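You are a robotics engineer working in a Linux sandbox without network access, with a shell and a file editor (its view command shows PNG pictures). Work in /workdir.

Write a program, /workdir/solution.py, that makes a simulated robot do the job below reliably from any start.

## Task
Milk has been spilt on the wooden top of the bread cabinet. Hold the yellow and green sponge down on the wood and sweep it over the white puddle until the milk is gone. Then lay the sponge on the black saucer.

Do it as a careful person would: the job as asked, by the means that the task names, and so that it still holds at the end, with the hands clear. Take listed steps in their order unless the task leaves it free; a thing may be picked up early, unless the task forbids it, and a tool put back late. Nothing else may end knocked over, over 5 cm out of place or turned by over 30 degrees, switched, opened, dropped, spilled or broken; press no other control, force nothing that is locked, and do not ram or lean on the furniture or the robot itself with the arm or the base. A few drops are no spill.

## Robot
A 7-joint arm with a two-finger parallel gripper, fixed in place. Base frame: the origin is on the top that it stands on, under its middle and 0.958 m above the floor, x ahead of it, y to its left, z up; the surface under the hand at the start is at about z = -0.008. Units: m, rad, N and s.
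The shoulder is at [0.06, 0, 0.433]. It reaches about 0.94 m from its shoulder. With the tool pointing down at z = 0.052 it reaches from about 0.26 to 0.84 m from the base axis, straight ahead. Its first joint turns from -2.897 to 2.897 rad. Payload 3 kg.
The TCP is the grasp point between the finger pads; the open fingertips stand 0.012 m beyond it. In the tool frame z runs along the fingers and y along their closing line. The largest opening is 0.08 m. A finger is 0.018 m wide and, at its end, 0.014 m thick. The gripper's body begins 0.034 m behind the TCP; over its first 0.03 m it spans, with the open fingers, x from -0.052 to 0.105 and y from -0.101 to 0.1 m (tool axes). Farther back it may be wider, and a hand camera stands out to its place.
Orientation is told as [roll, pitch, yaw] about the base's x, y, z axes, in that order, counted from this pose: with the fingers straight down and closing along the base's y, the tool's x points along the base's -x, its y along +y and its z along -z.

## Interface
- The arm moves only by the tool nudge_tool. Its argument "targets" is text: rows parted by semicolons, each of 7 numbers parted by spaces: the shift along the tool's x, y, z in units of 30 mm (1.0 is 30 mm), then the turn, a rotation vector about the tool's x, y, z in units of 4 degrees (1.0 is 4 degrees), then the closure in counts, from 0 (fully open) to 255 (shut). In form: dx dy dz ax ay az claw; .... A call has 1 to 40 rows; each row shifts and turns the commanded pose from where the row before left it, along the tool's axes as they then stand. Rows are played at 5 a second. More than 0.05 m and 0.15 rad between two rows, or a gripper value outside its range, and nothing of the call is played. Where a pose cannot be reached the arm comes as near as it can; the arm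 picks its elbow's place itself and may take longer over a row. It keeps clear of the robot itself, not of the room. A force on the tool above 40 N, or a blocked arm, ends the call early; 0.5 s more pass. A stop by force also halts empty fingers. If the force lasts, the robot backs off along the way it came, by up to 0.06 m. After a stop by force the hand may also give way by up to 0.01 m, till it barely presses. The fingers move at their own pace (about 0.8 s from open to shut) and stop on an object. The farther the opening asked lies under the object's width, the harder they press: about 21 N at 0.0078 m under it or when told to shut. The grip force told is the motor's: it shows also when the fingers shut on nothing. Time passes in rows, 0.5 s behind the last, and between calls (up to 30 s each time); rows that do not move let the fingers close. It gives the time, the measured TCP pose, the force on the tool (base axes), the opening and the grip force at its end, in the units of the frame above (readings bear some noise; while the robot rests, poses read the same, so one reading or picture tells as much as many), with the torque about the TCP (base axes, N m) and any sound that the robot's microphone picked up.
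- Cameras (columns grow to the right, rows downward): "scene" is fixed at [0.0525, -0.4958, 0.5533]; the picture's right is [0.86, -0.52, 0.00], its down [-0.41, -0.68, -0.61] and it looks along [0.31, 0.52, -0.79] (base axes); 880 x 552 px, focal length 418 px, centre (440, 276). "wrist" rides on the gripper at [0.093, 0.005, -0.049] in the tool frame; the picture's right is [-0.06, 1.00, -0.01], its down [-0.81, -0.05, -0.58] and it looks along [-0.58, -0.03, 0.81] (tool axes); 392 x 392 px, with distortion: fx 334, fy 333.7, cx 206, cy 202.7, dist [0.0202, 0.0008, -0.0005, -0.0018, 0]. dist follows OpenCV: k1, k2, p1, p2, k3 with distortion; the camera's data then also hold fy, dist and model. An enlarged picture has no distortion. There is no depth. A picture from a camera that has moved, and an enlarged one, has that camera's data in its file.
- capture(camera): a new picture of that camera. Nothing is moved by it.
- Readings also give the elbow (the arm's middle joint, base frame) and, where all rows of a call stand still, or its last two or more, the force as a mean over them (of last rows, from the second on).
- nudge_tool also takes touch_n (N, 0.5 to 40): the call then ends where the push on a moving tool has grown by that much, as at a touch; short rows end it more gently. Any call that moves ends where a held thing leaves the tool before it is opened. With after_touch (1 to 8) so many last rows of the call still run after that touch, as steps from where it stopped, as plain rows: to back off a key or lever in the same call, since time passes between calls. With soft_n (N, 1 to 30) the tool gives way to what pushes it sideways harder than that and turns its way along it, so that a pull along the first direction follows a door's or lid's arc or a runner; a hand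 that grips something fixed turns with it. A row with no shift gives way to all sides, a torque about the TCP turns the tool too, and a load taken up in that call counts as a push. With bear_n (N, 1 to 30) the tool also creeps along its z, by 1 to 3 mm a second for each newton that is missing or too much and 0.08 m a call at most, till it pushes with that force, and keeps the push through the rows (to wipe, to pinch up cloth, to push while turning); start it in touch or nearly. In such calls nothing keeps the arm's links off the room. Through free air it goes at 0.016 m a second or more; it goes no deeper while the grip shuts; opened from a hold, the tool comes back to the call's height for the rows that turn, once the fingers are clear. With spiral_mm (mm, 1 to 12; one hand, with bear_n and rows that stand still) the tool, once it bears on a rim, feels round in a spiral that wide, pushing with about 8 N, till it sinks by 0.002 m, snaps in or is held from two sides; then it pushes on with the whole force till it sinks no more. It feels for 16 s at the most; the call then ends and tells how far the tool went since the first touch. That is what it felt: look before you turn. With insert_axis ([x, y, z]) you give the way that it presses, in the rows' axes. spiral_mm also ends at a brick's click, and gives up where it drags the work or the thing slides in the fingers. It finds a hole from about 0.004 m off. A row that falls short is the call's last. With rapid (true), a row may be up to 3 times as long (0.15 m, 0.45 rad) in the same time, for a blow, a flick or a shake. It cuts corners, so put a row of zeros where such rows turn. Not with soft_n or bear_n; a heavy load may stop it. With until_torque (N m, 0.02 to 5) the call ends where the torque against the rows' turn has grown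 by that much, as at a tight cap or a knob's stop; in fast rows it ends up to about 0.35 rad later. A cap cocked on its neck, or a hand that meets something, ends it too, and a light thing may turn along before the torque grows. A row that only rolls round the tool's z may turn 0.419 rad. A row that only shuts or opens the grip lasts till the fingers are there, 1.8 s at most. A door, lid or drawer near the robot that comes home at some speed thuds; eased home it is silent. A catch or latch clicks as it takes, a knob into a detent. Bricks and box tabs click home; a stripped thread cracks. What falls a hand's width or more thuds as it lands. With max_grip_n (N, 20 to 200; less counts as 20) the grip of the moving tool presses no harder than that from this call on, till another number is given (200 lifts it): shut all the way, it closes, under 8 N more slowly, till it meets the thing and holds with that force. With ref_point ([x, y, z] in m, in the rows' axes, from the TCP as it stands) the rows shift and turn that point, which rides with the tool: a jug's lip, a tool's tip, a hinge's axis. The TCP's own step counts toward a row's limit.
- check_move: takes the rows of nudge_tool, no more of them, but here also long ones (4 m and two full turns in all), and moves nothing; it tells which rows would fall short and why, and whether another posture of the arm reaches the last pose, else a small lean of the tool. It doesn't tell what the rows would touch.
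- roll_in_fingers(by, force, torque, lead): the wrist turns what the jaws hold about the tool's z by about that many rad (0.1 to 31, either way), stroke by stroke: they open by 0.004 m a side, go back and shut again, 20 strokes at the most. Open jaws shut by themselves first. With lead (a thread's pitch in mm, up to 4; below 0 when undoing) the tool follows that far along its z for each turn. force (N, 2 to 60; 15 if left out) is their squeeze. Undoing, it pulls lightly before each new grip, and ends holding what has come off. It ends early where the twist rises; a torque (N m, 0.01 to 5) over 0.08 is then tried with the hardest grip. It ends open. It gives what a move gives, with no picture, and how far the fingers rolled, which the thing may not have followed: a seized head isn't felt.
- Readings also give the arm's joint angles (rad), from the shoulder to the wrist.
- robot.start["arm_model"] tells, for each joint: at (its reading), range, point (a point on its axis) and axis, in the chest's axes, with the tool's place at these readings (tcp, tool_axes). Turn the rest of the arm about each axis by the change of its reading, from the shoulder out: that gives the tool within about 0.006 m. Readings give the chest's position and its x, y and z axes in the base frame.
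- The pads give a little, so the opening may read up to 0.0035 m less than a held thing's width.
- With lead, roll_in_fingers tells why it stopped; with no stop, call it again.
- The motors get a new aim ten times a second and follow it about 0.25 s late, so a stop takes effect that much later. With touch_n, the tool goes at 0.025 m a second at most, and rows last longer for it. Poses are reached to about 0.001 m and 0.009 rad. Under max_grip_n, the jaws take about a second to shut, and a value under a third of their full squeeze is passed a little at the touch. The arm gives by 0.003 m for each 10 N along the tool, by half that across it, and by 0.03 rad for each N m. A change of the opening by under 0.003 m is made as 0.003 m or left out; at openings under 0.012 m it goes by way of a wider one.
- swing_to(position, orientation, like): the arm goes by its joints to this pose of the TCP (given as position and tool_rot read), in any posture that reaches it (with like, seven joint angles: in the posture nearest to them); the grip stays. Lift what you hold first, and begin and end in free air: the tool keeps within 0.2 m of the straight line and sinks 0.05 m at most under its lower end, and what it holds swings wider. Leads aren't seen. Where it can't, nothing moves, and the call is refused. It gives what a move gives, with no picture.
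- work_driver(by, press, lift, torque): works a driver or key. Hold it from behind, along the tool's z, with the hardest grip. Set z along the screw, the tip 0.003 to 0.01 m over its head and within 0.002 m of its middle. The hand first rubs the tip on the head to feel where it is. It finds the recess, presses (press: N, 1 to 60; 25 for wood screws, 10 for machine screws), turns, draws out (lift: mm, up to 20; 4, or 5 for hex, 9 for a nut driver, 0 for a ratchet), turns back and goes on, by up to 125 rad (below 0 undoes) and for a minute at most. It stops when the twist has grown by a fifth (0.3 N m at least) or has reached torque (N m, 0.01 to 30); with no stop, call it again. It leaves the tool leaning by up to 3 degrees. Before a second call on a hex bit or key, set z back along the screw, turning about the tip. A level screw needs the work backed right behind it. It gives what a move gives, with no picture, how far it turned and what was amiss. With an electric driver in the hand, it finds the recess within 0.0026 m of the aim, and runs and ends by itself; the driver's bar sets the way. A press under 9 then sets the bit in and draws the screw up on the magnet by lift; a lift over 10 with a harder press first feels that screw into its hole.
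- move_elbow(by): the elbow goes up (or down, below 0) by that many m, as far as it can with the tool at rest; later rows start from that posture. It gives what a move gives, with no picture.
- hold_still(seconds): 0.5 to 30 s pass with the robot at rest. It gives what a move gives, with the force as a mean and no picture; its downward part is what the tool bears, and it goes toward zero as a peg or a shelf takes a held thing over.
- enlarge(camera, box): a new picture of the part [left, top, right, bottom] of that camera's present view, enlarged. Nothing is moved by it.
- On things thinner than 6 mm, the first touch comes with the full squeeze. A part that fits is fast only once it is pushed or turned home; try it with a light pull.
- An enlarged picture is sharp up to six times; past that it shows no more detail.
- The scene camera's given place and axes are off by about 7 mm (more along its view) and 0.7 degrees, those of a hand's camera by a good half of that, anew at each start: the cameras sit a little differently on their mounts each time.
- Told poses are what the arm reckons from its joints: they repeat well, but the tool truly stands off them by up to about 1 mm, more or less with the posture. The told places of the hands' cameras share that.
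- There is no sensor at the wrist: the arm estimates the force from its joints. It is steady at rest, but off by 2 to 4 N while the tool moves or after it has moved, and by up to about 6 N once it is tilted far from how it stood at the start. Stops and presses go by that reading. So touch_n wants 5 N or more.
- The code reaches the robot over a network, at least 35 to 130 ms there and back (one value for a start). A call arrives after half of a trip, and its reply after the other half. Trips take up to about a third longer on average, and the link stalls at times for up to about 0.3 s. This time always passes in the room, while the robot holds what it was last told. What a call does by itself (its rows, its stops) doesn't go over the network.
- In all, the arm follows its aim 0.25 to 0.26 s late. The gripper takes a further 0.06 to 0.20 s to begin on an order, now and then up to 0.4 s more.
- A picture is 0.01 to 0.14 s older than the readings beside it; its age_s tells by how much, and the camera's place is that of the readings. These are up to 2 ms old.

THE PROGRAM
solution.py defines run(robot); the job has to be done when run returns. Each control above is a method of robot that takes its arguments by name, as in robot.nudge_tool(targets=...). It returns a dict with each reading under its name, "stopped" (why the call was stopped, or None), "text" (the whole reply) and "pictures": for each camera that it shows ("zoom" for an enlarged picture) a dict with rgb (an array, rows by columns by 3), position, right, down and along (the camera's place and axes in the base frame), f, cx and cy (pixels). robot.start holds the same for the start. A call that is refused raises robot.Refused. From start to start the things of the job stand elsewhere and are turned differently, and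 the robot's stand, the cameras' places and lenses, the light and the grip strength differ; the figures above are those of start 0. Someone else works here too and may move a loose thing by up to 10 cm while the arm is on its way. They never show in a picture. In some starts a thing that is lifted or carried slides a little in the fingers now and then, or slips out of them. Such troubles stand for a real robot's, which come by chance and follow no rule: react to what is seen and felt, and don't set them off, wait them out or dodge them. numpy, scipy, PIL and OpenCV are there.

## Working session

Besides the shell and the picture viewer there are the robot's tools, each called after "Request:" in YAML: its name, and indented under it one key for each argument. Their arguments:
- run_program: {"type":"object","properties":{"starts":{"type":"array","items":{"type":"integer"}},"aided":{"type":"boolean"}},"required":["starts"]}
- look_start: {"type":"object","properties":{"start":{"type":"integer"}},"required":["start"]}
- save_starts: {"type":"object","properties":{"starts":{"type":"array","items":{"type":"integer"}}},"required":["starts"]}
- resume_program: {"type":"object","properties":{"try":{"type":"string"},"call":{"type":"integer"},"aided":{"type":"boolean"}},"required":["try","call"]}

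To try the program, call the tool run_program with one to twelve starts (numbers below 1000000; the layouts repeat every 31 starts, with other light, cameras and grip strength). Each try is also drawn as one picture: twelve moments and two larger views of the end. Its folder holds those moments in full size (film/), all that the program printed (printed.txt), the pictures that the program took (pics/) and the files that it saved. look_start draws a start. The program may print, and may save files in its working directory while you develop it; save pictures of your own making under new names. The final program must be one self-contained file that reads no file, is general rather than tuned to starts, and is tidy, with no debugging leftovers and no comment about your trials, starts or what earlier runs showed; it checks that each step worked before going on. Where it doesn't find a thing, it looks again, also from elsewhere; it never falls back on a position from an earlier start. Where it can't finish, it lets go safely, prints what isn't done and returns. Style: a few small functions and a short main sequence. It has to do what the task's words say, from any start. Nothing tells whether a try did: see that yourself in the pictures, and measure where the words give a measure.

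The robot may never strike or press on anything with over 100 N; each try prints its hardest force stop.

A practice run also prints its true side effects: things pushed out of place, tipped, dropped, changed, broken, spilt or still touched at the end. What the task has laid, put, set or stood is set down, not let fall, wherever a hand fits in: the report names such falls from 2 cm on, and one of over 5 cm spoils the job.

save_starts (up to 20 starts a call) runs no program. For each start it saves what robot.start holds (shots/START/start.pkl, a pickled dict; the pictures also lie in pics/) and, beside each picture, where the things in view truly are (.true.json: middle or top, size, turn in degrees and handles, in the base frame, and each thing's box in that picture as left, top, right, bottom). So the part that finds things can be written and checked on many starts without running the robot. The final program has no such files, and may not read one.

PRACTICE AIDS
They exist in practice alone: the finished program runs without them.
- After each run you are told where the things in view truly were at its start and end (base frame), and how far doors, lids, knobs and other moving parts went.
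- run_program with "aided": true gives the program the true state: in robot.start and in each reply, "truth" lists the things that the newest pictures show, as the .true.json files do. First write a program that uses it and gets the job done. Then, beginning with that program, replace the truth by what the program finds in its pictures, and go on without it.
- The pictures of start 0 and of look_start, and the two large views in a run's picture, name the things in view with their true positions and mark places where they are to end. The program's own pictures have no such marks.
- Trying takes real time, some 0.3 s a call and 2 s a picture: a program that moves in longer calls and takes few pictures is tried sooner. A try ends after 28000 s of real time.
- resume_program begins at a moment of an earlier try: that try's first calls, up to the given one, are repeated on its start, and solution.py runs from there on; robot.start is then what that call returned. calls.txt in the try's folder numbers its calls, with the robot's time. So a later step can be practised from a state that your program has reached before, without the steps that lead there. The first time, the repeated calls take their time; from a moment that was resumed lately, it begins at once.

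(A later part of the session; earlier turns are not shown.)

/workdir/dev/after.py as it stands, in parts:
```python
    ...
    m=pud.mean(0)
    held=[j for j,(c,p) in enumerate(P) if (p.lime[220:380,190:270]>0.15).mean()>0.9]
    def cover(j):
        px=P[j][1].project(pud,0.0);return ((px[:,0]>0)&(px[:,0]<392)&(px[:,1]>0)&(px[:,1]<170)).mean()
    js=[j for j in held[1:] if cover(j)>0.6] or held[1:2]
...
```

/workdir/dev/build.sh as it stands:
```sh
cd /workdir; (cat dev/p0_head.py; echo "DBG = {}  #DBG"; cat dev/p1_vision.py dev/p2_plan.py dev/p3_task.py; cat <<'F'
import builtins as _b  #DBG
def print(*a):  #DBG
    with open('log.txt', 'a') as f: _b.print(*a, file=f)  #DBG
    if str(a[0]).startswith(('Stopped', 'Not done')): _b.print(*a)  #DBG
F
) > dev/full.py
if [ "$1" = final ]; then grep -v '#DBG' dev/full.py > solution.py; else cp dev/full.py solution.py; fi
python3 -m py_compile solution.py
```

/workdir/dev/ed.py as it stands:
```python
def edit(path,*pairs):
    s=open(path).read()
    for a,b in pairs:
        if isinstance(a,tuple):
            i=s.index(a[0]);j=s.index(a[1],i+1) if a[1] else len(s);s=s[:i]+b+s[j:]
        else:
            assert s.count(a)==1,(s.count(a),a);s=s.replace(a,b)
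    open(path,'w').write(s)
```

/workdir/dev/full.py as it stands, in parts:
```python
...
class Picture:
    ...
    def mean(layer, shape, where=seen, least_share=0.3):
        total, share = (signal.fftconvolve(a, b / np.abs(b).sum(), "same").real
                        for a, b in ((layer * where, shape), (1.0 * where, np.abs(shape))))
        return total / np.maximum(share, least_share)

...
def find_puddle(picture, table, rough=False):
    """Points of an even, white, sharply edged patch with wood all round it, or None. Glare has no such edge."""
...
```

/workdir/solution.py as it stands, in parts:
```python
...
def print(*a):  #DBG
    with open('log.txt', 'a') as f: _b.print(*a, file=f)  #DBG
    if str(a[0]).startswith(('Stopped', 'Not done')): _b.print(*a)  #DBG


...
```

Request:
resume_program:
  try: "059_start6"
  call: 72

```text
start 6: the program ran to its end; ended at 147 s after 28 calls; force stops 0; side effects: sponge was dropped, not set down; picture: runs/060_start6/film.png
truly, at the start (base frame, m): sponge middle [0.255, -0.147, 0.011]; saucer middle [0.468, -0.13, 0.006], turned -161.0 degrees
truly, at the end (base frame, m): sponge middle [0.47, -0.131, 0.022]; saucer middle [0.467, -0.131, 0.006], turned -162.0 degrees
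truly, parts that move: utensil drawer slides from 0 (shut) to 340 (open) mm: 51 at the start, 51 to 51 on the way, 51 at the end
0.0433 [1.4, -3.9, 1.2] 7.7
0.0416 [1.4, -0.3, 0.3] 8.3
0.0377 [2.0, -0.4, -0.6] 8.0
0.035 [1.4, -1.3, -2.5] 7.9
0.0323 [2.3, -0.5, -0.5] 8.0
0.029 [2.3, -3.1, 0.2] 8.1
0.0264 [3.1, -0.9, 2.0] 8.5
0.0244 [2.3, 0.1, 4.0] 8.6
0.0223 [0.1, -0.4, 11.0] 9.3
```

```bash
cd /workdir && sh dev/build.sh final && cp solution.py dev/final_d.py && awk 'length>120' solution.py; grep -n "DBG\|print(\|open(" solution.py; diff dev/final_c.py solution.py; md5sum solution.py; python3 - <<'E'
import os,random
used={int(d.split('start')[1]) for d in os.listdir('runs')}|{int(d) for d in os.listdir('shots')}
random.seed(20270105)
lay=list(range(31));random.shuffle(lay);lay+=random.sample(range(31),5)
out=[]
for l in lay:
    while (n:=31*random.randrange(100,32000)+l) in used: pass
    used.add(n);out.append(n)
for i in range(0,36,12): print(out[i:i+12])
E
```

```text
1054:        print(f"Stopped: {trouble}.")
1057:    print(f"Not done: {' and '.join(to_do)}." if to_do else "Done: the milk is gone, the sponge is on the saucer.")
37c37
< WIPE_FORCE, SLACK = 5, 2.5
---
> WIPE_FORCE, SLACK = 5, 1
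210,211c210,218
< def footprints(picture, masks, bottom, top, rough):
<     """Rectangles (x, y, direction, long side, short side) of blocks between two levels that look like the masks."""
---
> def squareness(outline):
>     return cv2.contourArea(outline) / max(np.prod(cv2.minAreaRect(outline)[1]), 1)
> 
> 
> def footprints(picture, masks, bottom, top, tilts, rough):
>     """Rectangles (x, y, direction, long side, short side) of blocks between two levels that look like the masks.
> 
>     Of the tilts that the top may have, the one is taken that makes its outline fill a rectangle best.
>     """
218c225,228
<         outline = cv2.convexHull(points.astype(np.float32) * 1000)
---
>         rays = np.insert(cv2.convexHull(points.astype(np.float32))[:, 0], 2, top, axis=1) - picture.eye
>         pivot = np.r_[points.mean(0), top] - picture.eye
>         outlines = (picture.eye + rays * (pivot @ up) / (rays @ up)[:, None] for up in grid(tilts, tilts, [1]))
>         outline = max((np.float32(1000 * outline[:, :2]) for outline in outlines), key=squareness)
220c230
<         if rough or cv2.contourArea(outline) > 0.8 * sides[0] * sides[1]:
---
>         if rough or squareness(outline) > 0.8:
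226c236
<     """(x, y, direction of the long side, width seen from above) of the sponge, or None.
---
>     """(x, y, direction of the long side, height) of the sponge, or None.
228,229c238,239
<     Its green face, on the wood or raised by the saucer, is the surest sign. Failing that, its whole outline
<     is fitted, lying flat or on its side. For a rough place a part of the green face will do.
---
>     Its green face, on the wood or propped by the saucer, is the surest sign. Failing that, its whole outline
>     is fitted: flat, on its side or on its end. For a rough place a part of the green face will do.
232c242,243
<     wholes = [picture.lime > level for level in (0.2, 0.3)]
---
>     unmirrored = (picture.green > picture.wood_blue + 0.1) | (picture.greenness > 0.6)
>     wholes = [picture.lime > 0.2, picture.lime > 0.3, (picture.lime > 0.3) & unmirrored]
234,237c245,250
<     guesses = [(0, greens, face, face, SPONGE_WIDTH),
<                (1, greens, face + 0.018, face + 0.018, SPONGE_WIDTH),
<                (2, wholes, 0.002, SPONGE_HEIGHT - 0.002, SPONGE_WIDTH),
<                (2, wholes, 0.002, SPONGE_WIDTH - 0.002, SPONGE_HEIGHT)]
---
>     guesses = [(0, greens, face, face, SPONGE_HEIGHT),
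>                (1, greens, face + 0.018, face + 0.018, SPONGE_HEIGHT),
>                (2, wholes, 0.002, SPONGE_HEIGHT - 0.002, SPONGE_HEIGHT),
>                (2, wholes, 0.014, SPONGE_HEIGHT + 0.01, SPONGE_HEIGHT),
>                (2, wholes, 0.002, SPONGE_WIDTH - 0.002, SPONGE_WIDTH),
>                (2, wholes, 0.002, SPONGE_LENGTH - 0.002, SPONGE_LENGTH)]
239,241c252,256
<     for doubt, masks, bottom, top, width in guesses:
<         for *place, long, short in footprints(picture, masks, table + bottom, table + top, rough and masks is greens):
<             misfit = np.hypot(long - SPONGE_LENGTH, short - width)
---
>     for doubt, masks, bottom, top, height in guesses:
>         sides = np.setdiff1d([SPONGE_HEIGHT, SPONGE_WIDTH, SPONGE_LENGTH], height)
>         tilts, partial = np.linspace(-0.4, 0.4, 9) if doubt == 1 else [0], rough and masks is greens
>         for *place, long, short in footprints(picture, masks, table + bottom, table + top, tilts, partial):
>             misfit = length(sides - [short, long]) * SPONGE_LENGTH / sides[1]
243c258
<                 fits.append((misfit >= 0.017, doubt, misfit, *place, width))
---
>                 fits.append((misfit >= 0.017, doubt, misfit, *place, height))
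246a262,270
> def lies_as_expected(picture, table, sponge):
>     """Whether the sponge's colours cover its expected middle, but not the places beside it where the fingers go."""
>     def covered(*across):
>         places = sponge[:2] + grid([-0.025, 0, 0.025], across) @ frame(sponge[2])
>         return picture.shows(picture.lime > 0.2, places, table + SPONGE_HEIGHT - 0.004)
> 
>     return covered(-0.02, 0, 0.02) and not covered(-0.037, 0.037)
> 
> 
654c678
<         if "left the tool" in (self.now["stopped"] or "") and (self.holding or self.now["grip_force"] > 1):
---
>         if "left the tool" in (self.now["stopped"] or "") and (self.holding or self.now["grip_force"] > SLACK):
826c850
<     """Push a sponge that stands on its side over with one finger, toward the open wood."""
---
>     """Push a sponge that stands on its side or end over with one finger, toward the open wood."""
828c852
<     place, way = room.sponge[:2], heading(room.sponge[2] + np.pi / 2)
---
>     place, way, top = room.sponge[:2], heading(room.sponge[2] + np.pi / 2), room.table + room.sponge[3]
831,832c855,856
<     options = np.stack([stance_at(place + far * way, room.table + height, room.sponge[2] + flip, lean)
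<                         for far, height in ((0, 0.09), (0, HOVER), (0.06, HOVER))], 1)
---
>     options = np.stack([stance_at(place + far * way, top + above, room.sponge[2] + flip, lean)
>                         for far, above in ((0, 0.03), (0, 0), (0.06, 0))], 1)
834,837c858,860
<     if path is None:
<         raise Unfinished("the hand has no room at the sponge")
<     arm.follow(path[1:], 0.005, touch_n=10)
<     room.sponge[:2] += 0.045 * way
---
>     if path is not None:
>         arm.follow(path[1:], 0.005, touch_n=10)
>         room.sponge[:2] += 0.045 * way
844c867
<         if room.sponge[3] < SPONGE_WIDTH:
---
>         if room.sponge[3] > SPONGE_HEIGHT:
851,852c874,875
<         picture, base = arm.look("wrist"), room.table + SAUCER_FLOOR * on_saucer(room, room.sponge)
<         found = find_sponge(picture, base)
---
>         picture, raised = arm.look("wrist"), SAUCER_FLOOR * on_saucer(room, room.sponge)
>         found = None if raised else find_sponge(picture, room.table)  # a raised one is too near to be seen whole
854,855c877
<             face = room.sponge[:2] + grid([-0.025, 0, 0.025], [-0.02, 0, 0.02]) @ frame(room.sponge[2])
<             return picture.shows(picture.lime > 0.2, face, base + SPONGE_HEIGHT - 0.004)
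---
>             return lies_as_expected(picture, room.table + raised, room.sponge)
955c977
<     arm.to_height(FINGERTIP + 0.004, 0.002, touch_n=5)
---
>     arm.to_height(SAUCER_FLOOR + FINGERTIP + 0.003, 0.002, touch_n=5)
9e14988cf3e1e6110792589e22e33fd0  solution.py
[295544, 182569, 483928, 495671, 554034, 888361, 976102, 711861, 969374, 826148, 21170, 782947]
[107889, 744471, 261223, 168209, 836438, 956815, 233958, 827011, 342036, 586379, 709814, 700072]
[156628, 968707, 50150, 425583, 627528, 405376, 830078, 177943, 898665, 225941, 823660, 781309]
```

Request:
run_program:
  starts: [295544,182569,483928,495671,554034,888361,976102,711861,969374,826148,21170,782947]

```text
start 295544: the program ran to its end; ended at 93 s after 62 calls; force stops 0; side effects: none; picture: runs/061_start295544/film.png
truly, at the start (base frame, m): sponge middle [0.321, 0.088, 0.007]; saucer middle [0.318, 0.496, 0.001], turned 90.0 degrees
truly, at the end (base frame, m): sponge middle [0.315, 0.495, 0.018]; saucer middle [0.318, 0.496, 0.001], turned 90.0 degrees
truly, parts that move: utensil drawer slides from 0 (shut) to 340 (open) mm: 45.2 at the start, 45.2 to 45.2 on the way, 45.2 at the end; order pad drawer slides from 0 (shut) to 340 (open) mm: 0 at the start, 0 to 0 on the way, 0 at the end
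Done: the milk is gone, the sponge is on the saucer.

start 182569: the program ran to its end; ended at 110 s after 67 calls; force stops 0; side effects: none; picture: runs/061_start182569/film.png
truly, at the start (base frame, m): sponge middle [0.261, -0.133, 0.015]; saucer middle [0.334, 0.21, 0.01], turned -3.0 degrees; bread roll middle [0.769, -0.301, 0.026]; roll basket middle [0.779, -0.361, 0.034], turned -80.0 degrees
truly, at the end (base frame, m): sponge middle [0.332, 0.211, 0.026]; saucer middle [0.334, 0.21, 0.01], turned -3.0 degrees
truly, parts that move: utensil drawer slides from 0 (shut) to 340 (open) mm: 38.7 at the start, 38.7 to 38.7 on the way, 38.7 at the end
Done: the milk is gone, the sponge is on the saucer.

start 483928: the program ran to its end; ended at 116 s after 69 calls; force stops 0; side effects: none; picture: runs/061_start483928/film.png
truly, at the start (base frame, m): sponge middle [0.206, 0.223, 0.01]; saucer middle [0.392, 0.332, 0.004], turned -93.0 degrees
truly, at the end (base frame, m): sponge middle [0.39, 0.33, 0.021]; saucer middle [0.392, 0.332, 0.004], turned -93.0 degrees
truly, parts that move: utensil drawer slides from 0 (shut) to 340 (open) mm: 0 at the start, 0 to 0 on the way, 0 at the end
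Done: the milk is gone, the sponge is on the saucer.

start 495671: the program ran to its end; ended at 144 s after 90 calls; force stops 0; side effects: none; picture: runs/061_start495671/film.png
truly, at the start (base frame, m): sponge middle [0.022, -0.195, 0.015]; saucer middle [0.44, 0.009, 0.01], turned 16.0 degrees; bread roll middle [0.619, -0.41, 0.026]
truly, at the end (base frame, m): sponge middle [0.44, 0.01, 0.026]; saucer middle [0.44, 0.009, 0.01], turned 16.0 degrees
truly, parts that move: utensil drawer slides from 0 (shut) to 340 (open) mm: 0 at the start, 0 to 0 on the way, 0 at the end
Done: the milk is gone, the sponge is on the saucer.

start 554034: the program ran to its end; ended at 119 s after 78 calls; force stops 0; side effects: none; picture: runs/061_start554034/film.png
truly, at the start (base frame, m): sponge middle [0.044, 0.294, 0.009]; saucer middle [0.304, 0.137, 0.004], turned -20.0 degrees
truly, at the end (base frame, m): sponge middle [0.307, 0.136, 0.02]; saucer middle [0.304, 0.137, 0.004], turned -20.0 degrees
Done: the milk is gone, the sponge is on the saucer.

start 888361: the program ran to its end; ended at 134 s after 94 calls; force stops 0; side effects: none; picture: runs/061_start888361/film.png
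truly, at the start (base frame, m): sponge middle [0.008, 0.294, 0.013]; saucer middle [0.358, 0.262, 0.008], turned 171.0 degrees
truly, at the end (base frame, m): sponge middle [0.36, 0.261, 0.025]; saucer middle [0.358, 0.262, 0.008], turned 171.0 degrees
truly, parts that move: utensil drawer slides from 0 (shut) to 340 (open) mm: 0 at the start, 0 to 0 on the way, 0 at the end
Done: the milk is gone, the sponge is on the saucer.

start 976102: the program ran to its end; ended at 104 s after 68 calls; force stops 0; side effects: none; picture: runs/061_start976102/film.png
truly, at the start (base frame, m): sponge middle [0.299, 0.112, 0.011]; saucer middle [0.225, 0.492, 0.005], turned 152.0 degrees
truly, at the end (base frame, m): sponge middle [0.225, 0.497, 0.022]; saucer middle [0.225, 0.492, 0.005], turned 152.0 degrees
Done: the milk is gone, the sponge is on the saucer.

start 711861: the program ran to its end; ended at 121 s after 72 calls; force stops 0; side effects: none; picture: runs/061_start711861/film.png
truly, at the start (base frame, m): sponge middle [0.28, 0.054, 0.007]; saucer middle [0.145, 0.316, 0.002], turned 131.0 degrees; bread roll middle [0.631, 0.194, 0.019]
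truly, at the end (base frame, m): sponge middle [0.147, 0.316, 0.018]; saucer middle [0.145, 0.316, 0.002], turned 131.0 degrees
truly, parts that move: utensil drawer slides from 0 (shut) to 340 (open) mm: 0 at the start, 0 to 0 on the way, 0 at the end
Done: the milk is gone, the sponge is on the saucer.

start 969374: the program ran to its end; ended at 101 s after 67 calls; force stops 0; side effects: none; picture: runs/061_start969374/film.png
truly, at the start (base frame, m): sponge middle [0.333, -0.013, 0.009]; saucer middle [0.322, 0.281, 0.004], turned -64.0 degrees
truly, at the end (base frame, m): sponge middle [0.322, 0.278, 0.02]; saucer middle [0.322, 0.281, 0.004], turned -64.0 degrees
truly, parts that move: utensil drawer slides from 0 (shut) to 340 (open) mm: 0 at the start, 0 to 0 on the way, 0 at the end; order pad drawer slides from 0 (shut) to 340 (open) mm: 0 at the start, 0 to 0 on the way, 0 at the end
Done: the milk is gone, the sponge is on the saucer.

start 826148: the program ran to its end; ended at 118 s after 74 calls; force stops 0; side effects: none; picture: runs/061_start826148/film.png
truly, at the start (base frame, m): sponge middle [0.028, -0.304, 0.011]; saucer middle [0.309, 0.011, 0.005], turned -16.0 degrees; bread roll middle [0.169, -0.701, 0.022]; roll basket middle [0.157, -0.76, 0.029], turned -102.0 degrees; bread roll middle [0.145, -0.813, 0.022]
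truly, at the end (base frame, m): sponge middle [0.304, 0.01, 0.022]; saucer middle [0.309, 0.011, 0.005], turned -16.0 degrees
Done: the milk is gone, the sponge is on the saucer.

start 21170: the program ran to its end; ended at 118 s after 72 calls; force stops 0; side effects: none; picture: runs/061_start21170/film.png
truly, at the start (base frame, m): sponge middle [0.017, 0.31, 0.01]; saucer middle [0.222, 0.24, 0.005], turned -118.0 degrees
truly, at the end (base frame, m): sponge middle [0.217, 0.238, 0.022]; saucer middle [0.222, 0.24, 0.005], turned -118.0 degrees
truly, parts that move: utensil drawer slides from 0 (shut) to 340 (open) mm: 0 at the start, 0 to 0 on the way, 0 at the end; order pad drawer slides from 0 (shut) to 340 (open) mm: 0 at the start, 0 to 0 on the way, 0 at the end
Done: the milk is gone, the sponge is on the saucer.

start 782947: the program ran to its end; ended at 110 s after 69 calls; force stops 0; side effects: none; picture: runs/061_start782947/film.png
truly, at the start (base frame, m): sponge middle [0.201, 0.348, 0.016]; saucer middle [0.487, 0.319, 0.011], turned -32.0 degrees
truly, at the end (base frame, m): sponge middle [0.486, 0.32, 0.027]; saucer middle [0.487, 0.319, 0.011], turned -32.0 degrees
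truly, parts that move: order pad drawer slides from 0 (shut) to 340 (open) mm: 0 at the start, 0 to 0 on the way, 0 at the end
Done: the milk is gone, the sponge is on the saucer.
```

Request:
run_program:
  starts: [107889,744471,261223,168209,836438,956815,233958,827011,342036,586379,709814,700072]

```text
start 107889: the program ran to its end; ended at 89 s after 59 calls; force stops 0; side effects: none; picture: runs/062_start107889/film.png
truly, at the start (base frame, m): sponge middle [0.224, -0.213, 0.016]; saucer middle [0.637, -0.128, 0.01], turned -34.0 degrees
truly, at the end (base frame, m): sponge middle [0.64, -0.129, 0.027]; saucer middle [0.637, -0.128, 0.01], turned -34.0 degrees; bread roll middle [0.883, -0.415, 0.027]
truly, parts that move: utensil drawer slides from 0 (shut) to 340 (open) mm: 49.9 at the start, 49.9 to 49.9 on the way, 49.9 at the end; order pad drawer slides from 0 (shut) to 340 (open) mm: 0 at the start, 0 to 0 on the way, 0 at the end
Done: the milk is gone, the sponge is on the saucer.

start 744471: the program ran to its end; ended at 94 s after 62 calls; force stops 0; side effects: none; picture: runs/062_start744471/film.png
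truly, at the start (base frame, m): sponge middle [0.255, -0.147, 0.011]; saucer middle [0.468, -0.13, 0.006], turned -161.0 degrees
truly, at the end (base frame, m): sponge middle [0.472, -0.129, 0.022]; saucer middle [0.468, -0.13, 0.006], turned -161.0 degrees
truly, parts that move: utensil drawer slides from 0 (shut) to 340 (open) mm: 51 at the start, 51 to 51 on the way, 51 at the end
Done: the milk is gone, the sponge is on the saucer.

start 261223: the program ran to its end; ended at 148 s after 95 calls; force stops 0; side effects: none; picture: runs/062_start261223/film.png
truly, at the start (base frame, m): sponge middle [0.015, -0.216, 0.01]; saucer middle [0.223, 0.153, 0.005], turned -55.0 degrees
truly, at the end (base frame, m): sponge middle [0.221, 0.151, 0.021]; saucer middle [0.223, 0.153, 0.005], turned -55.0 degrees
truly, parts that move: utensil drawer slides from 0 (shut) to 340 (open) mm: 0 at the start, 0 to 0 on the way, 0 at the end
Done: the milk is gone, the sponge is on the saucer.

start 168209: the program ran to its end; ended at 103 s after 67 calls; force stops 0; side effects: none; picture: runs/062_start168209/film.png
truly, at the start (base frame, m): sponge middle [0.261, 0.113, 0.012]; saucer middle [0.213, 0.273, 0.006], turned 150.0 degrees
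truly, at the end (base frame, m): sponge middle [0.21, 0.274, 0.023]; saucer middle [0.213, 0.273, 0.006], turned 150.0 degrees
Done: the milk is gone, the sponge is on the saucer.

start 836438: the program ran to its end; ended at 118 s after 73 calls; force stops 0; side effects: none; picture: runs/062_start836438/film.png
truly, at the start (base frame, m): sponge middle [0.149, -0.252, 0.006]; saucer middle [0.368, 0.053, 0.001], turned 130.0 degrees
truly, at the end (base frame, m): sponge middle [0.369, 0.051, 0.017]; saucer middle [0.368, 0.053, 0.001], turned 130.0 degrees
truly, parts that move: utensil drawer slides from 0 (shut) to 340 (open) mm: 61.9 at the start, 61.9 to 61.9 on the way, 61.9 at the end; order pad drawer slides from 0 (shut) to 340 (open) mm: 0 at the start, 0 to 0 on the way, 0 at the end
Done: the milk is gone, the sponge is on the saucer.

start 956815: the program ran to its end; ended at 118 s after 75 calls; force stops 0; side effects: none; picture: runs/062_start956815/film.png
truly, at the start (base frame, m): sponge middle [0.051, -0.249, 0.008]; saucer middle [0.265, -0.03, 0.003], turned -98.0 degrees
truly, at the end (base frame, m): sponge middle [0.261, -0.031, 0.02]; saucer middle [0.265, -0.03, 0.003], turned -98.0 degrees
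Done: the milk is gone, the sponge is on the saucer.

start 233958: the program ran to its end; ended at 184 s after 102 calls; force stops 0; side effects: none; picture: runs/062_start233958/film.png
truly, at the start (base frame, m): sponge middle [0.231, 0.205, 0.006]; saucer middle [0.361, 0.172, 0.001], turned 168.0 degrees; store light switch middle [0.417, 0.714, 0.245], turned to 24.0 degrees (shut -24.0, open 24.0)
truly, at the end (base frame, m): sponge middle [0.367, 0.17, 0.018]; saucer middle [0.361, 0.172, 0.001], turned 168.0 degrees
truly, parts that move: store light switch turns from -24 (shut) to 24 (open) degrees: 24 at the start, 24 to 24 on the way, 24 at the end
Done: the milk is gone, the sponge is on the saucer.

start 827011: the program ran to its end; ended at 132 s after 85 calls; force stops 0; side effects: none; picture: runs/062_start827011/film.png
truly, at the start (base frame, m): sponge middle [0.207, -0.12, 0.015]; saucer middle [0.385, -0.163, 0.009], turned 72.0 degrees
truly, at the end (base frame, m): sponge middle [0.383, -0.163, 0.026]; saucer middle [0.385, -0.163, 0.009], turned 72.0 degrees
Done: the milk is gone, the sponge is on the saucer.

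start 342036: the program ran to its end; ended at 98 s after 66 calls; force stops 0; side effects: none; picture: runs/062_start342036/film.png
truly, at the start (base frame, m): sponge middle [0.389, -0.085, 0.01]; saucer middle [0.328, 0.222, 0.005], turned 9.0 degrees
truly, at the end (base frame, m): sponge middle [0.325, 0.222, 0.021]; saucer middle [0.328, 0.222, 0.005], turned 9.0 degrees
truly, parts that move: utensil drawer slides from 0 (shut) to 340 (open) mm: 35.5 at the start, 35.5 to 35.5 on the way, 35.5 at the end; order pad drawer slides from 0 (shut) to 340 (open) mm: 0 at the start, 0 to 0 on the way, 0 at the end
Done: the milk is gone, the sponge is on the saucer.

start 586379: the program ran to its end; ended at 111 s after 71 calls; force stops 0; side effects: none; picture: runs/062_start586379/film.png
truly, at the start (base frame, m): sponge middle [0.233, 0.374, 0.009]; saucer middle [0.403, 0.391, 0.003], turned 90.0 degrees
truly, at the end (base frame, m): sponge middle [0.401, 0.39, 0.02]; saucer middle [0.403, 0.391, 0.003], turned 90.0 degrees
truly, parts that move: utensil drawer slides from 0 (shut) to 340 (open) mm: 54.1 at the start, 54.1 to 54.1 on the way, 54.1 at the end; order pad drawer slides from 0 (shut) to 340 (open) mm: 0 at the start, 0 to 0 on the way, 0 at the end
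Done: the milk is gone, the sponge is on the saucer.

start 709814: the program ran to its end; ended at 93 s after 60 calls; force stops 0; side effects: none; picture: runs/062_start709814/film.png
truly, at the start (base frame, m): sponge middle [0.308, 0.024, 0.013]; saucer middle [0.502, 0.344, 0.008], turned -63.0 degrees
truly, at the end (base frame, m): sponge middle [0.504, 0.345, 0.024]; saucer middle [0.502, 0.344, 0.008], turned -63.0 degrees; bread roll middle [0.827, 0.427, 0.025]
truly, parts that move: utensil drawer slides from 0 (shut) to 340 (open) mm: 52.3 at the start, 52.3 to 52.3 on the way, 52.3 at the end; order pad drawer slides from 0 (shut) to 340 (open) mm: 0 at the start, 0 to 0 on the way, 0 at the end
Done: the milk is gone, the sponge is on the saucer.

start 700072: the program ran to its end; ended at 102 s after 64 calls; force stops 0; side effects: none; picture: runs/062_start700072/film.png
truly, at the start (base frame, m): sponge middle [0.294, 0.144, 0.008]; saucer middle [0.267, -0.322, 0.003], turned 20.0 degrees
truly, at the end (base frame, m): sponge middle [0.266, -0.32, 0.02]; saucer middle [0.267, -0.322, 0.003], turned 20.0 degrees
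Done: the milk is gone, the sponge is on the saucer.
```

Request:
run_program:
  starts: [156628,968707,50150,425583,627528,405376,830078,177943,898665,225941,823660,781309]

```text
start 156628: the program ran to its end; ended at 131 s after 84 calls; force stops 0; side effects: none; picture: runs/063_start156628/film.png
truly, at the start (base frame, m): sponge middle [0.037, -0.191, 0.015]; saucer middle [0.304, -0.111, 0.009], turned 56.0 degrees
truly, at the end (base frame, m): sponge middle [0.302, -0.109, 0.026]; saucer middle [0.304, -0.111, 0.009], turned 56.0 degrees
Done: the milk is gone, the sponge is on the saucer.

start 968707: the program ran to its end; ended at 98 s after 62 calls; force stops 0; side effects: none; picture: runs/063_start968707/film.png
truly, at the start (base frame, m): sponge middle [0.068, -0.232, 0.014]; saucer middle [0.263, -0.332, 0.009], turned -149.0 degrees
truly, at the end (base frame, m): sponge middle [0.266, -0.334, 0.026]; saucer middle [0.263, -0.332, 0.009], turned -149.0 degrees
Done: the milk is gone, the sponge is on the saucer.

start 50150: the program ran to its end; ended at 118 s after 73 calls; force stops 0; side effects: none; picture: runs/063_start50150/film.png
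truly, at the start (base frame, m): sponge middle [0.232, 0.232, 0.009]; saucer middle [0.488, 0.3, 0.004], turned 168.0 degrees
truly, at the end (base frame, m): sponge middle [0.49, 0.303, 0.02]; saucer middle [0.488, 0.3, 0.004], turned 168.0 degrees
truly, parts that move: utensil drawer slides from 0 (shut) to 340 (open) mm: 0 at the start, 0 to 0 on the way, 0 at the end
Done: the milk is gone, the sponge is on the saucer.

start 425583: the program ran to its end; ended at 119 s after 69 calls; force stops 0; side effects: none; picture: runs/063_start425583/film.png
truly, at the start (base frame, m): sponge middle [0.076, 0.311, 0.012]; saucer middle [0.429, 0.351, 0.006], turned -148.0 degrees; bread roll middle [0.828, 0.192, 0.023]
truly, at the end (base frame, m): sponge middle [0.429, 0.348, 0.023]; saucer middle [0.429, 0.351, 0.006], turned -148.0 degrees
truly, parts that move: utensil drawer slides from 0 (shut) to 340 (open) mm: 0 at the start, 0 to 0 on the way, 0 at the end; order pad drawer slides from 0 (shut) to 340 (open) mm: 0 at the start, 0 to 0 on the way, 0 at the end
Done: the milk is gone, the sponge is on the saucer.

start 627528: the program ran to its end; ended at 118 s after 77 calls; force stops 0; side effects: none; picture: runs/063_start627528/film.png
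truly, at the start (base frame, m): sponge middle [0.083, 0.3, 0.008]; saucer middle [0.037, 0.615, 0.003], turned 119.0 degrees
truly, at the end (base frame, m): sponge middle [0.037, 0.615, 0.02]; saucer middle [0.037, 0.615, 0.003], turned 119.0 degrees
Done: the milk is gone, the sponge is on the saucer.

start 405376: the program ran to its end; ended at 115 s after 69 calls; force stops 0; side effects: none; picture: runs/063_start405376/film.png
truly, at the start (base frame, m): sponge middle [0.011, -0.2, 0.015]; saucer middle [0.455, 0.076, 0.009], turned -43.0 degrees
truly, at the end (base frame, m): sponge middle [0.451, 0.075, 0.026]; saucer middle [0.455, 0.076, 0.009], turned -43.0 degrees; bread roll middle [0.748, -0.096, 0.026]
truly, parts that move: utensil drawer slides from 0 (shut) to 340 (open) mm: 0 at the start, 0 to 0 on the way, 0 at the end; order pad drawer slides from 0 (shut) to 340 (open) mm: 0 at the start, 0 to 0 on the way, 0 at the end
Done: the milk is gone, the sponge is on the saucer.

start 830078: the program ran to its end; ended at 94 s after 63 calls; force stops 0; side effects: none; picture: runs/063_start830078/film.png
truly, at the start (base frame, m): sponge middle [0.231, 0.366, 0.009]; saucer middle [0.472, 0.283, 0.004], turned 77.0 degrees; bread roll middle [0.825, 0.248, 0.02]
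truly, at the end (base frame, m): sponge middle [0.472, 0.283, 0.021]; saucer middle [0.472, 0.283, 0.004], turned 77.0 degrees; bread roll middle [0.825, 0.248, 0.02]
truly, parts that move: utensil drawer slides from 0 (shut) to 340 (open) mm: 47.5 at the start, 47.5 to 47.5 on the way, 47.5 at the end; order pad drawer slides from 0 (shut) to 340 (open) mm: 0 at the start, 0 to 0 on the way, 0 at the end
Done: the milk is gone, the sponge is on the saucer.

start 177943: the program ran to its end; ended at 100 s after 67 calls; force stops 0; side effects: none; picture: runs/063_start177943/film.png
truly, at the start (base frame, m): sponge middle [0.261, 0.113, 0.012]; saucer middle [0.213, 0.273, 0.006], turned 150.0 degrees
truly, at the end (base frame, m): sponge middle [0.217, 0.275, 0.023]; saucer middle [0.213, 0.273, 0.006], turned 150.0 degrees
Done: the milk is gone, the sponge is on the saucer.

start 898665: the program ran to its end; ended at 97 s after 62 calls; force stops 0; side effects: none; picture: runs/063_start898665/film.png
truly, at the start (base frame, m): sponge middle [0.255, -0.147, 0.011]; saucer middle [0.468, -0.13, 0.006], turned -161.0 degrees
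truly, at the end (base frame, m): sponge middle [0.469, -0.129, 0.022]; saucer middle [0.468, -0.13, 0.006], turned -161.0 degrees
truly, parts that move: utensil drawer slides from 0 (shut) to 340 (open) mm: 51 at the start, 51 to 51 on the way, 51 at the end
Done: the milk is gone, the sponge is on the saucer.

start 225941: the program ran to its end; ended at 95 s after 65 calls; force stops 0; side effects: none; picture: runs/063_start225941/film.png
truly, at the start (base frame, m): sponge middle [0.389, -0.085, 0.01]; saucer middle [0.328, 0.222, 0.005], turned 9.0 degrees
truly, at the end (base frame, m): sponge middle [0.325, 0.22, 0.021]; saucer middle [0.328, 0.222, 0.005], turned 9.0 degrees
truly, parts that move: utensil drawer slides from 0 (shut) to 340 (open) mm: 35.5 at the start, 35.5 to 35.5 on the way, 35.5 at the end; order pad drawer slides from 0 (shut) to 340 (open) mm: 0 at the start, 0 to 0 on the way, 0 at the end
Done: the milk is gone, the sponge is on the saucer.

start 823660: the program ran to its end; ended at 94 s after 60 calls; force stops 0; side effects: none; picture: runs/063_start823660/film.png
truly, at the start (base frame, m): sponge middle [0.321, 0.088, 0.007]; saucer middle [0.318, 0.496, 0.001], turned 90.0 degrees
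truly, at the end (base frame, m): sponge middle [0.316, 0.493, 0.018]; saucer middle [0.318, 0.496, 0.001], turned 90.0 degrees
truly, parts that move: utensil drawer slides from 0 (shut) to 340 (open) mm: 45.2 at the start, 45.2 to 45.2 on the way, 45.2 at the end; order pad drawer slides from 0 (shut) to 340 (open) mm: 0 at the start, 0 to 0 on the way, 0 at the end
Done: the milk is gone, the sponge is on the saucer.

start 781309: the program ran to its end; ended at 148 s after 89 calls; force stops 0; side effects: none; picture: runs/063_start781309/film.png
truly, at the start (base frame, m): sponge middle [0.037, -0.191, 0.015]; saucer middle [0.304, -0.111, 0.009], turned 56.0 degrees
truly, at the end (base frame, m): sponge middle [0.298, -0.112, 0.026]; saucer middle [0.304, -0.111, 0.009], turned 56.0 degrees
Done: the milk is gone, the sponge is on the saucer.
```

```bash
cd /workdir && for r in 061 062 063; do python3 dev/after.py runs/${r}_* >/dev/null && cp dev/t.png dev/after_$r.png; done; md5sum solution.py runs/063_start781309/solution.py; for d in runs/06[123]_*; do echo -n "${d##*start}:$(grep -c hold_still $d/calls.txt) "; done
```

```text
9e14988cf3e1e6110792589e22e33fd0  solution.py
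9e14988cf3e1e6110792589e22e33fd0  runs/063_start781309/solution.py
182569:5 21170:5 295544:5 483928:5 495671:9 554034:5 711861:5 782947:5 826148:5 888361:9 969374:5 976102:5 107889:5 168209:5 233958:9 261223:9 342036:5 586379:5 700072:5 709814:5 744471:5 827011:9 836438:5 956815:5 156628:9 177943:5 225941:5 405376:5 425583:5 50150:5 627528:5 781309:9 823660:5 830078:5 898665:5 968707:5 Traceback (most recent call last):
  File "/workdir/dev/after.py", line 22, in <module>
    tiles.append(np.hstack([crop(*P[i],m,k+' before'),crop(*P[js[0]],m,'after'),crop(*P[js[-1]],m,'after (%d)'%len(js))]))
                                                              ~~^^^
IndexError: list index out of range
Traceback (most recent call last):
  File "/workdir/dev/after.py", line 15, in <module>
    i,pud=next((i,q) for i,(c,p) in enumerate(P) for q in [find_puddle(p,0.0)] if q is not None)
          ~~~~^^^^^^^^^^^^^^^^^^^^^^^^^^^^^^^^^^^^^^^^^^^^^^^^^^^^^^^^^^^^^^^^^^^^^^^^^^^^^^^^^^
StopIteration
```

View /workdir/dev/after_061.png

```text
The path /workdir/dev/after_061.png does not exist. Please provide a valid path.
```

View /workdir/dev/after_062.png

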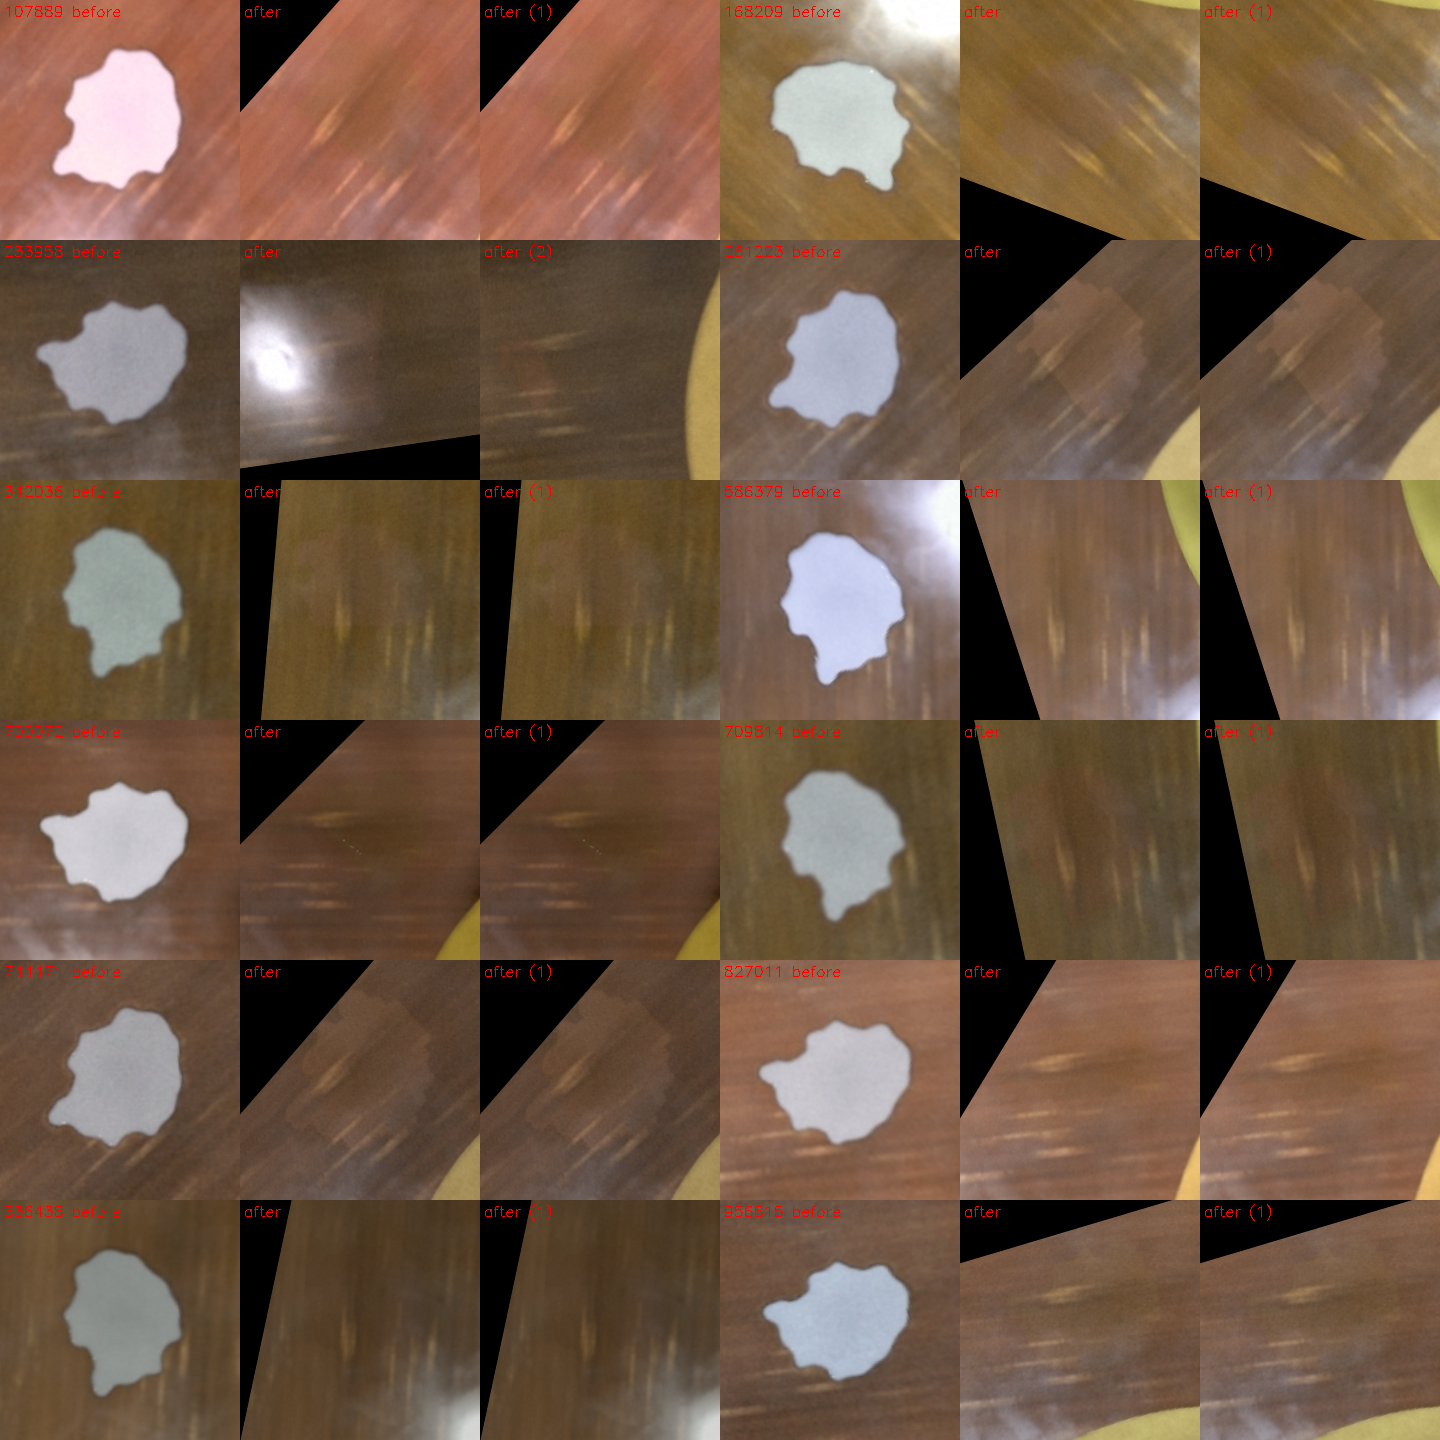

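View /workdir/dev/after_063.png

```text
The path /workdir/dev/after_063.png does not exist. Please provide a valid path.
```

```bash
cd /workdir && python3 - <<'E'
import sys; sys.path.insert(0,'dev')
from ed import edit
edit('dev/after.py',
("    i,pud=next((i,q) for i,(c,p) in enumerate(P) for q in [find_puddle(p,0.0)] if q is not None)\n",
 "    i,pud,rough=next((i,q,rough) for rough in (False,True) for i,(c,p) in enumerate(P) for q in [find_puddle(p,0.0,rough)] if q is not None)\n    if rough: print(k,'rough',file=sys.stderr)\n"),
("    held=[j for j,(c,p) in enumerate(P) if (p.lime[220:380,190:270]>0.15).mean()>0.9]\n",
 "    held=[j for j,(c,p) in enumerate(P) if (p.lime[280:380,150:300]>0.15).mean()>0.9]\n"),
("px[:,1]<170","px[:,1]<215"))
E
for r in 061 063; do python3 dev/after.py runs/${r}_* | cut -c1-170 && cp dev/t.png dev/after_$r.png; done
```

```text
182569 [('029', 0.25), ('048', 0.26), ('053', 0.25), ('057', 0.25), ('062', 0.24), ('067', 0.24)] [5, 6]
21170 [('038', 0.31), ('065', 0.31), ('069', 0.28), ('073', 0.29)] [6]
295544 [('034', 0.31), ('052', 0.3), ('056', 0.31), ('059', 0.3)] [6]
483928 [('036', 0.38), ('062', 0.36), ('066', 0.37), ('069', 0.37)] [5]
495671 [('055', 0.31), ('063', 0.3), ('087', 0.27), ('091', 0.26), ('094', 0.26)] [6]
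554034 [] []
156628 [('057', 0.46), ('080', 0.41), ('084', 0.41), ('087', 0.42)] [6]
177943 [('035', 0.2), ('058', 0.15), ('062', 0.15), ('065', 0.15)] [6, 7]
225941 [('027', 0.22), ('035', 0.21), ('054', 0.21), ('058', 0.18), ('061', 0.19)] [6]
405376 [('035', 0.21), ('062', 0.2), ('066', 0.21), ('069', 0.2)] [5]
425583 [('027', 0.3), ('037', 0.45), ('063', 0.34), ('067', 0.32), ('070', 0.32)] [5]
50150 [('039', 0.42), ('066', 0.41), ('070', 0.41), ('073', 0.4)] [6]
627528 [('045', 0.38), ('070', 0.36), ('074', 0.37), ('077', 0.36)] [7]
781309 [('052', 0.33), ('061', 0.31), ('085', 0.32), ('090', 0.32), ('095', 0.34)] [6]
823660 [('031', 0.26), ('051', 0.24), ('055', 0.25), ('058', 0.25)] [5]
830078 [('035', 0.1), ('054', 0.1), ('057', 0.09), ('061', 0.09)] [6]
898665 [] []Traceback (most recent call last):
  File "/workdir/dev/after.py", line 23, in <module>
    tiles.append(np.hstack([crop(*P[i],m,k+' before'),crop(*P[js[0]],m,'after'),crop(*P[js[-1]],m,'after (%d)'%len(js))]))
                                                              ~~^^^
IndexError: list index out of range
177943 rough
Traceback (most recent call last):
  File "/workdir/dev/after.py", line 23, in <module>
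    tiles.append(np.hstack([crop(*P[i],m,k+' before'),crop(*P[js[0]],m,'after'),crop(*P[js[-1]],m,'after (%d)'%len(js))]))
                                                              ~~^^^
IndexError: list index out of range
```

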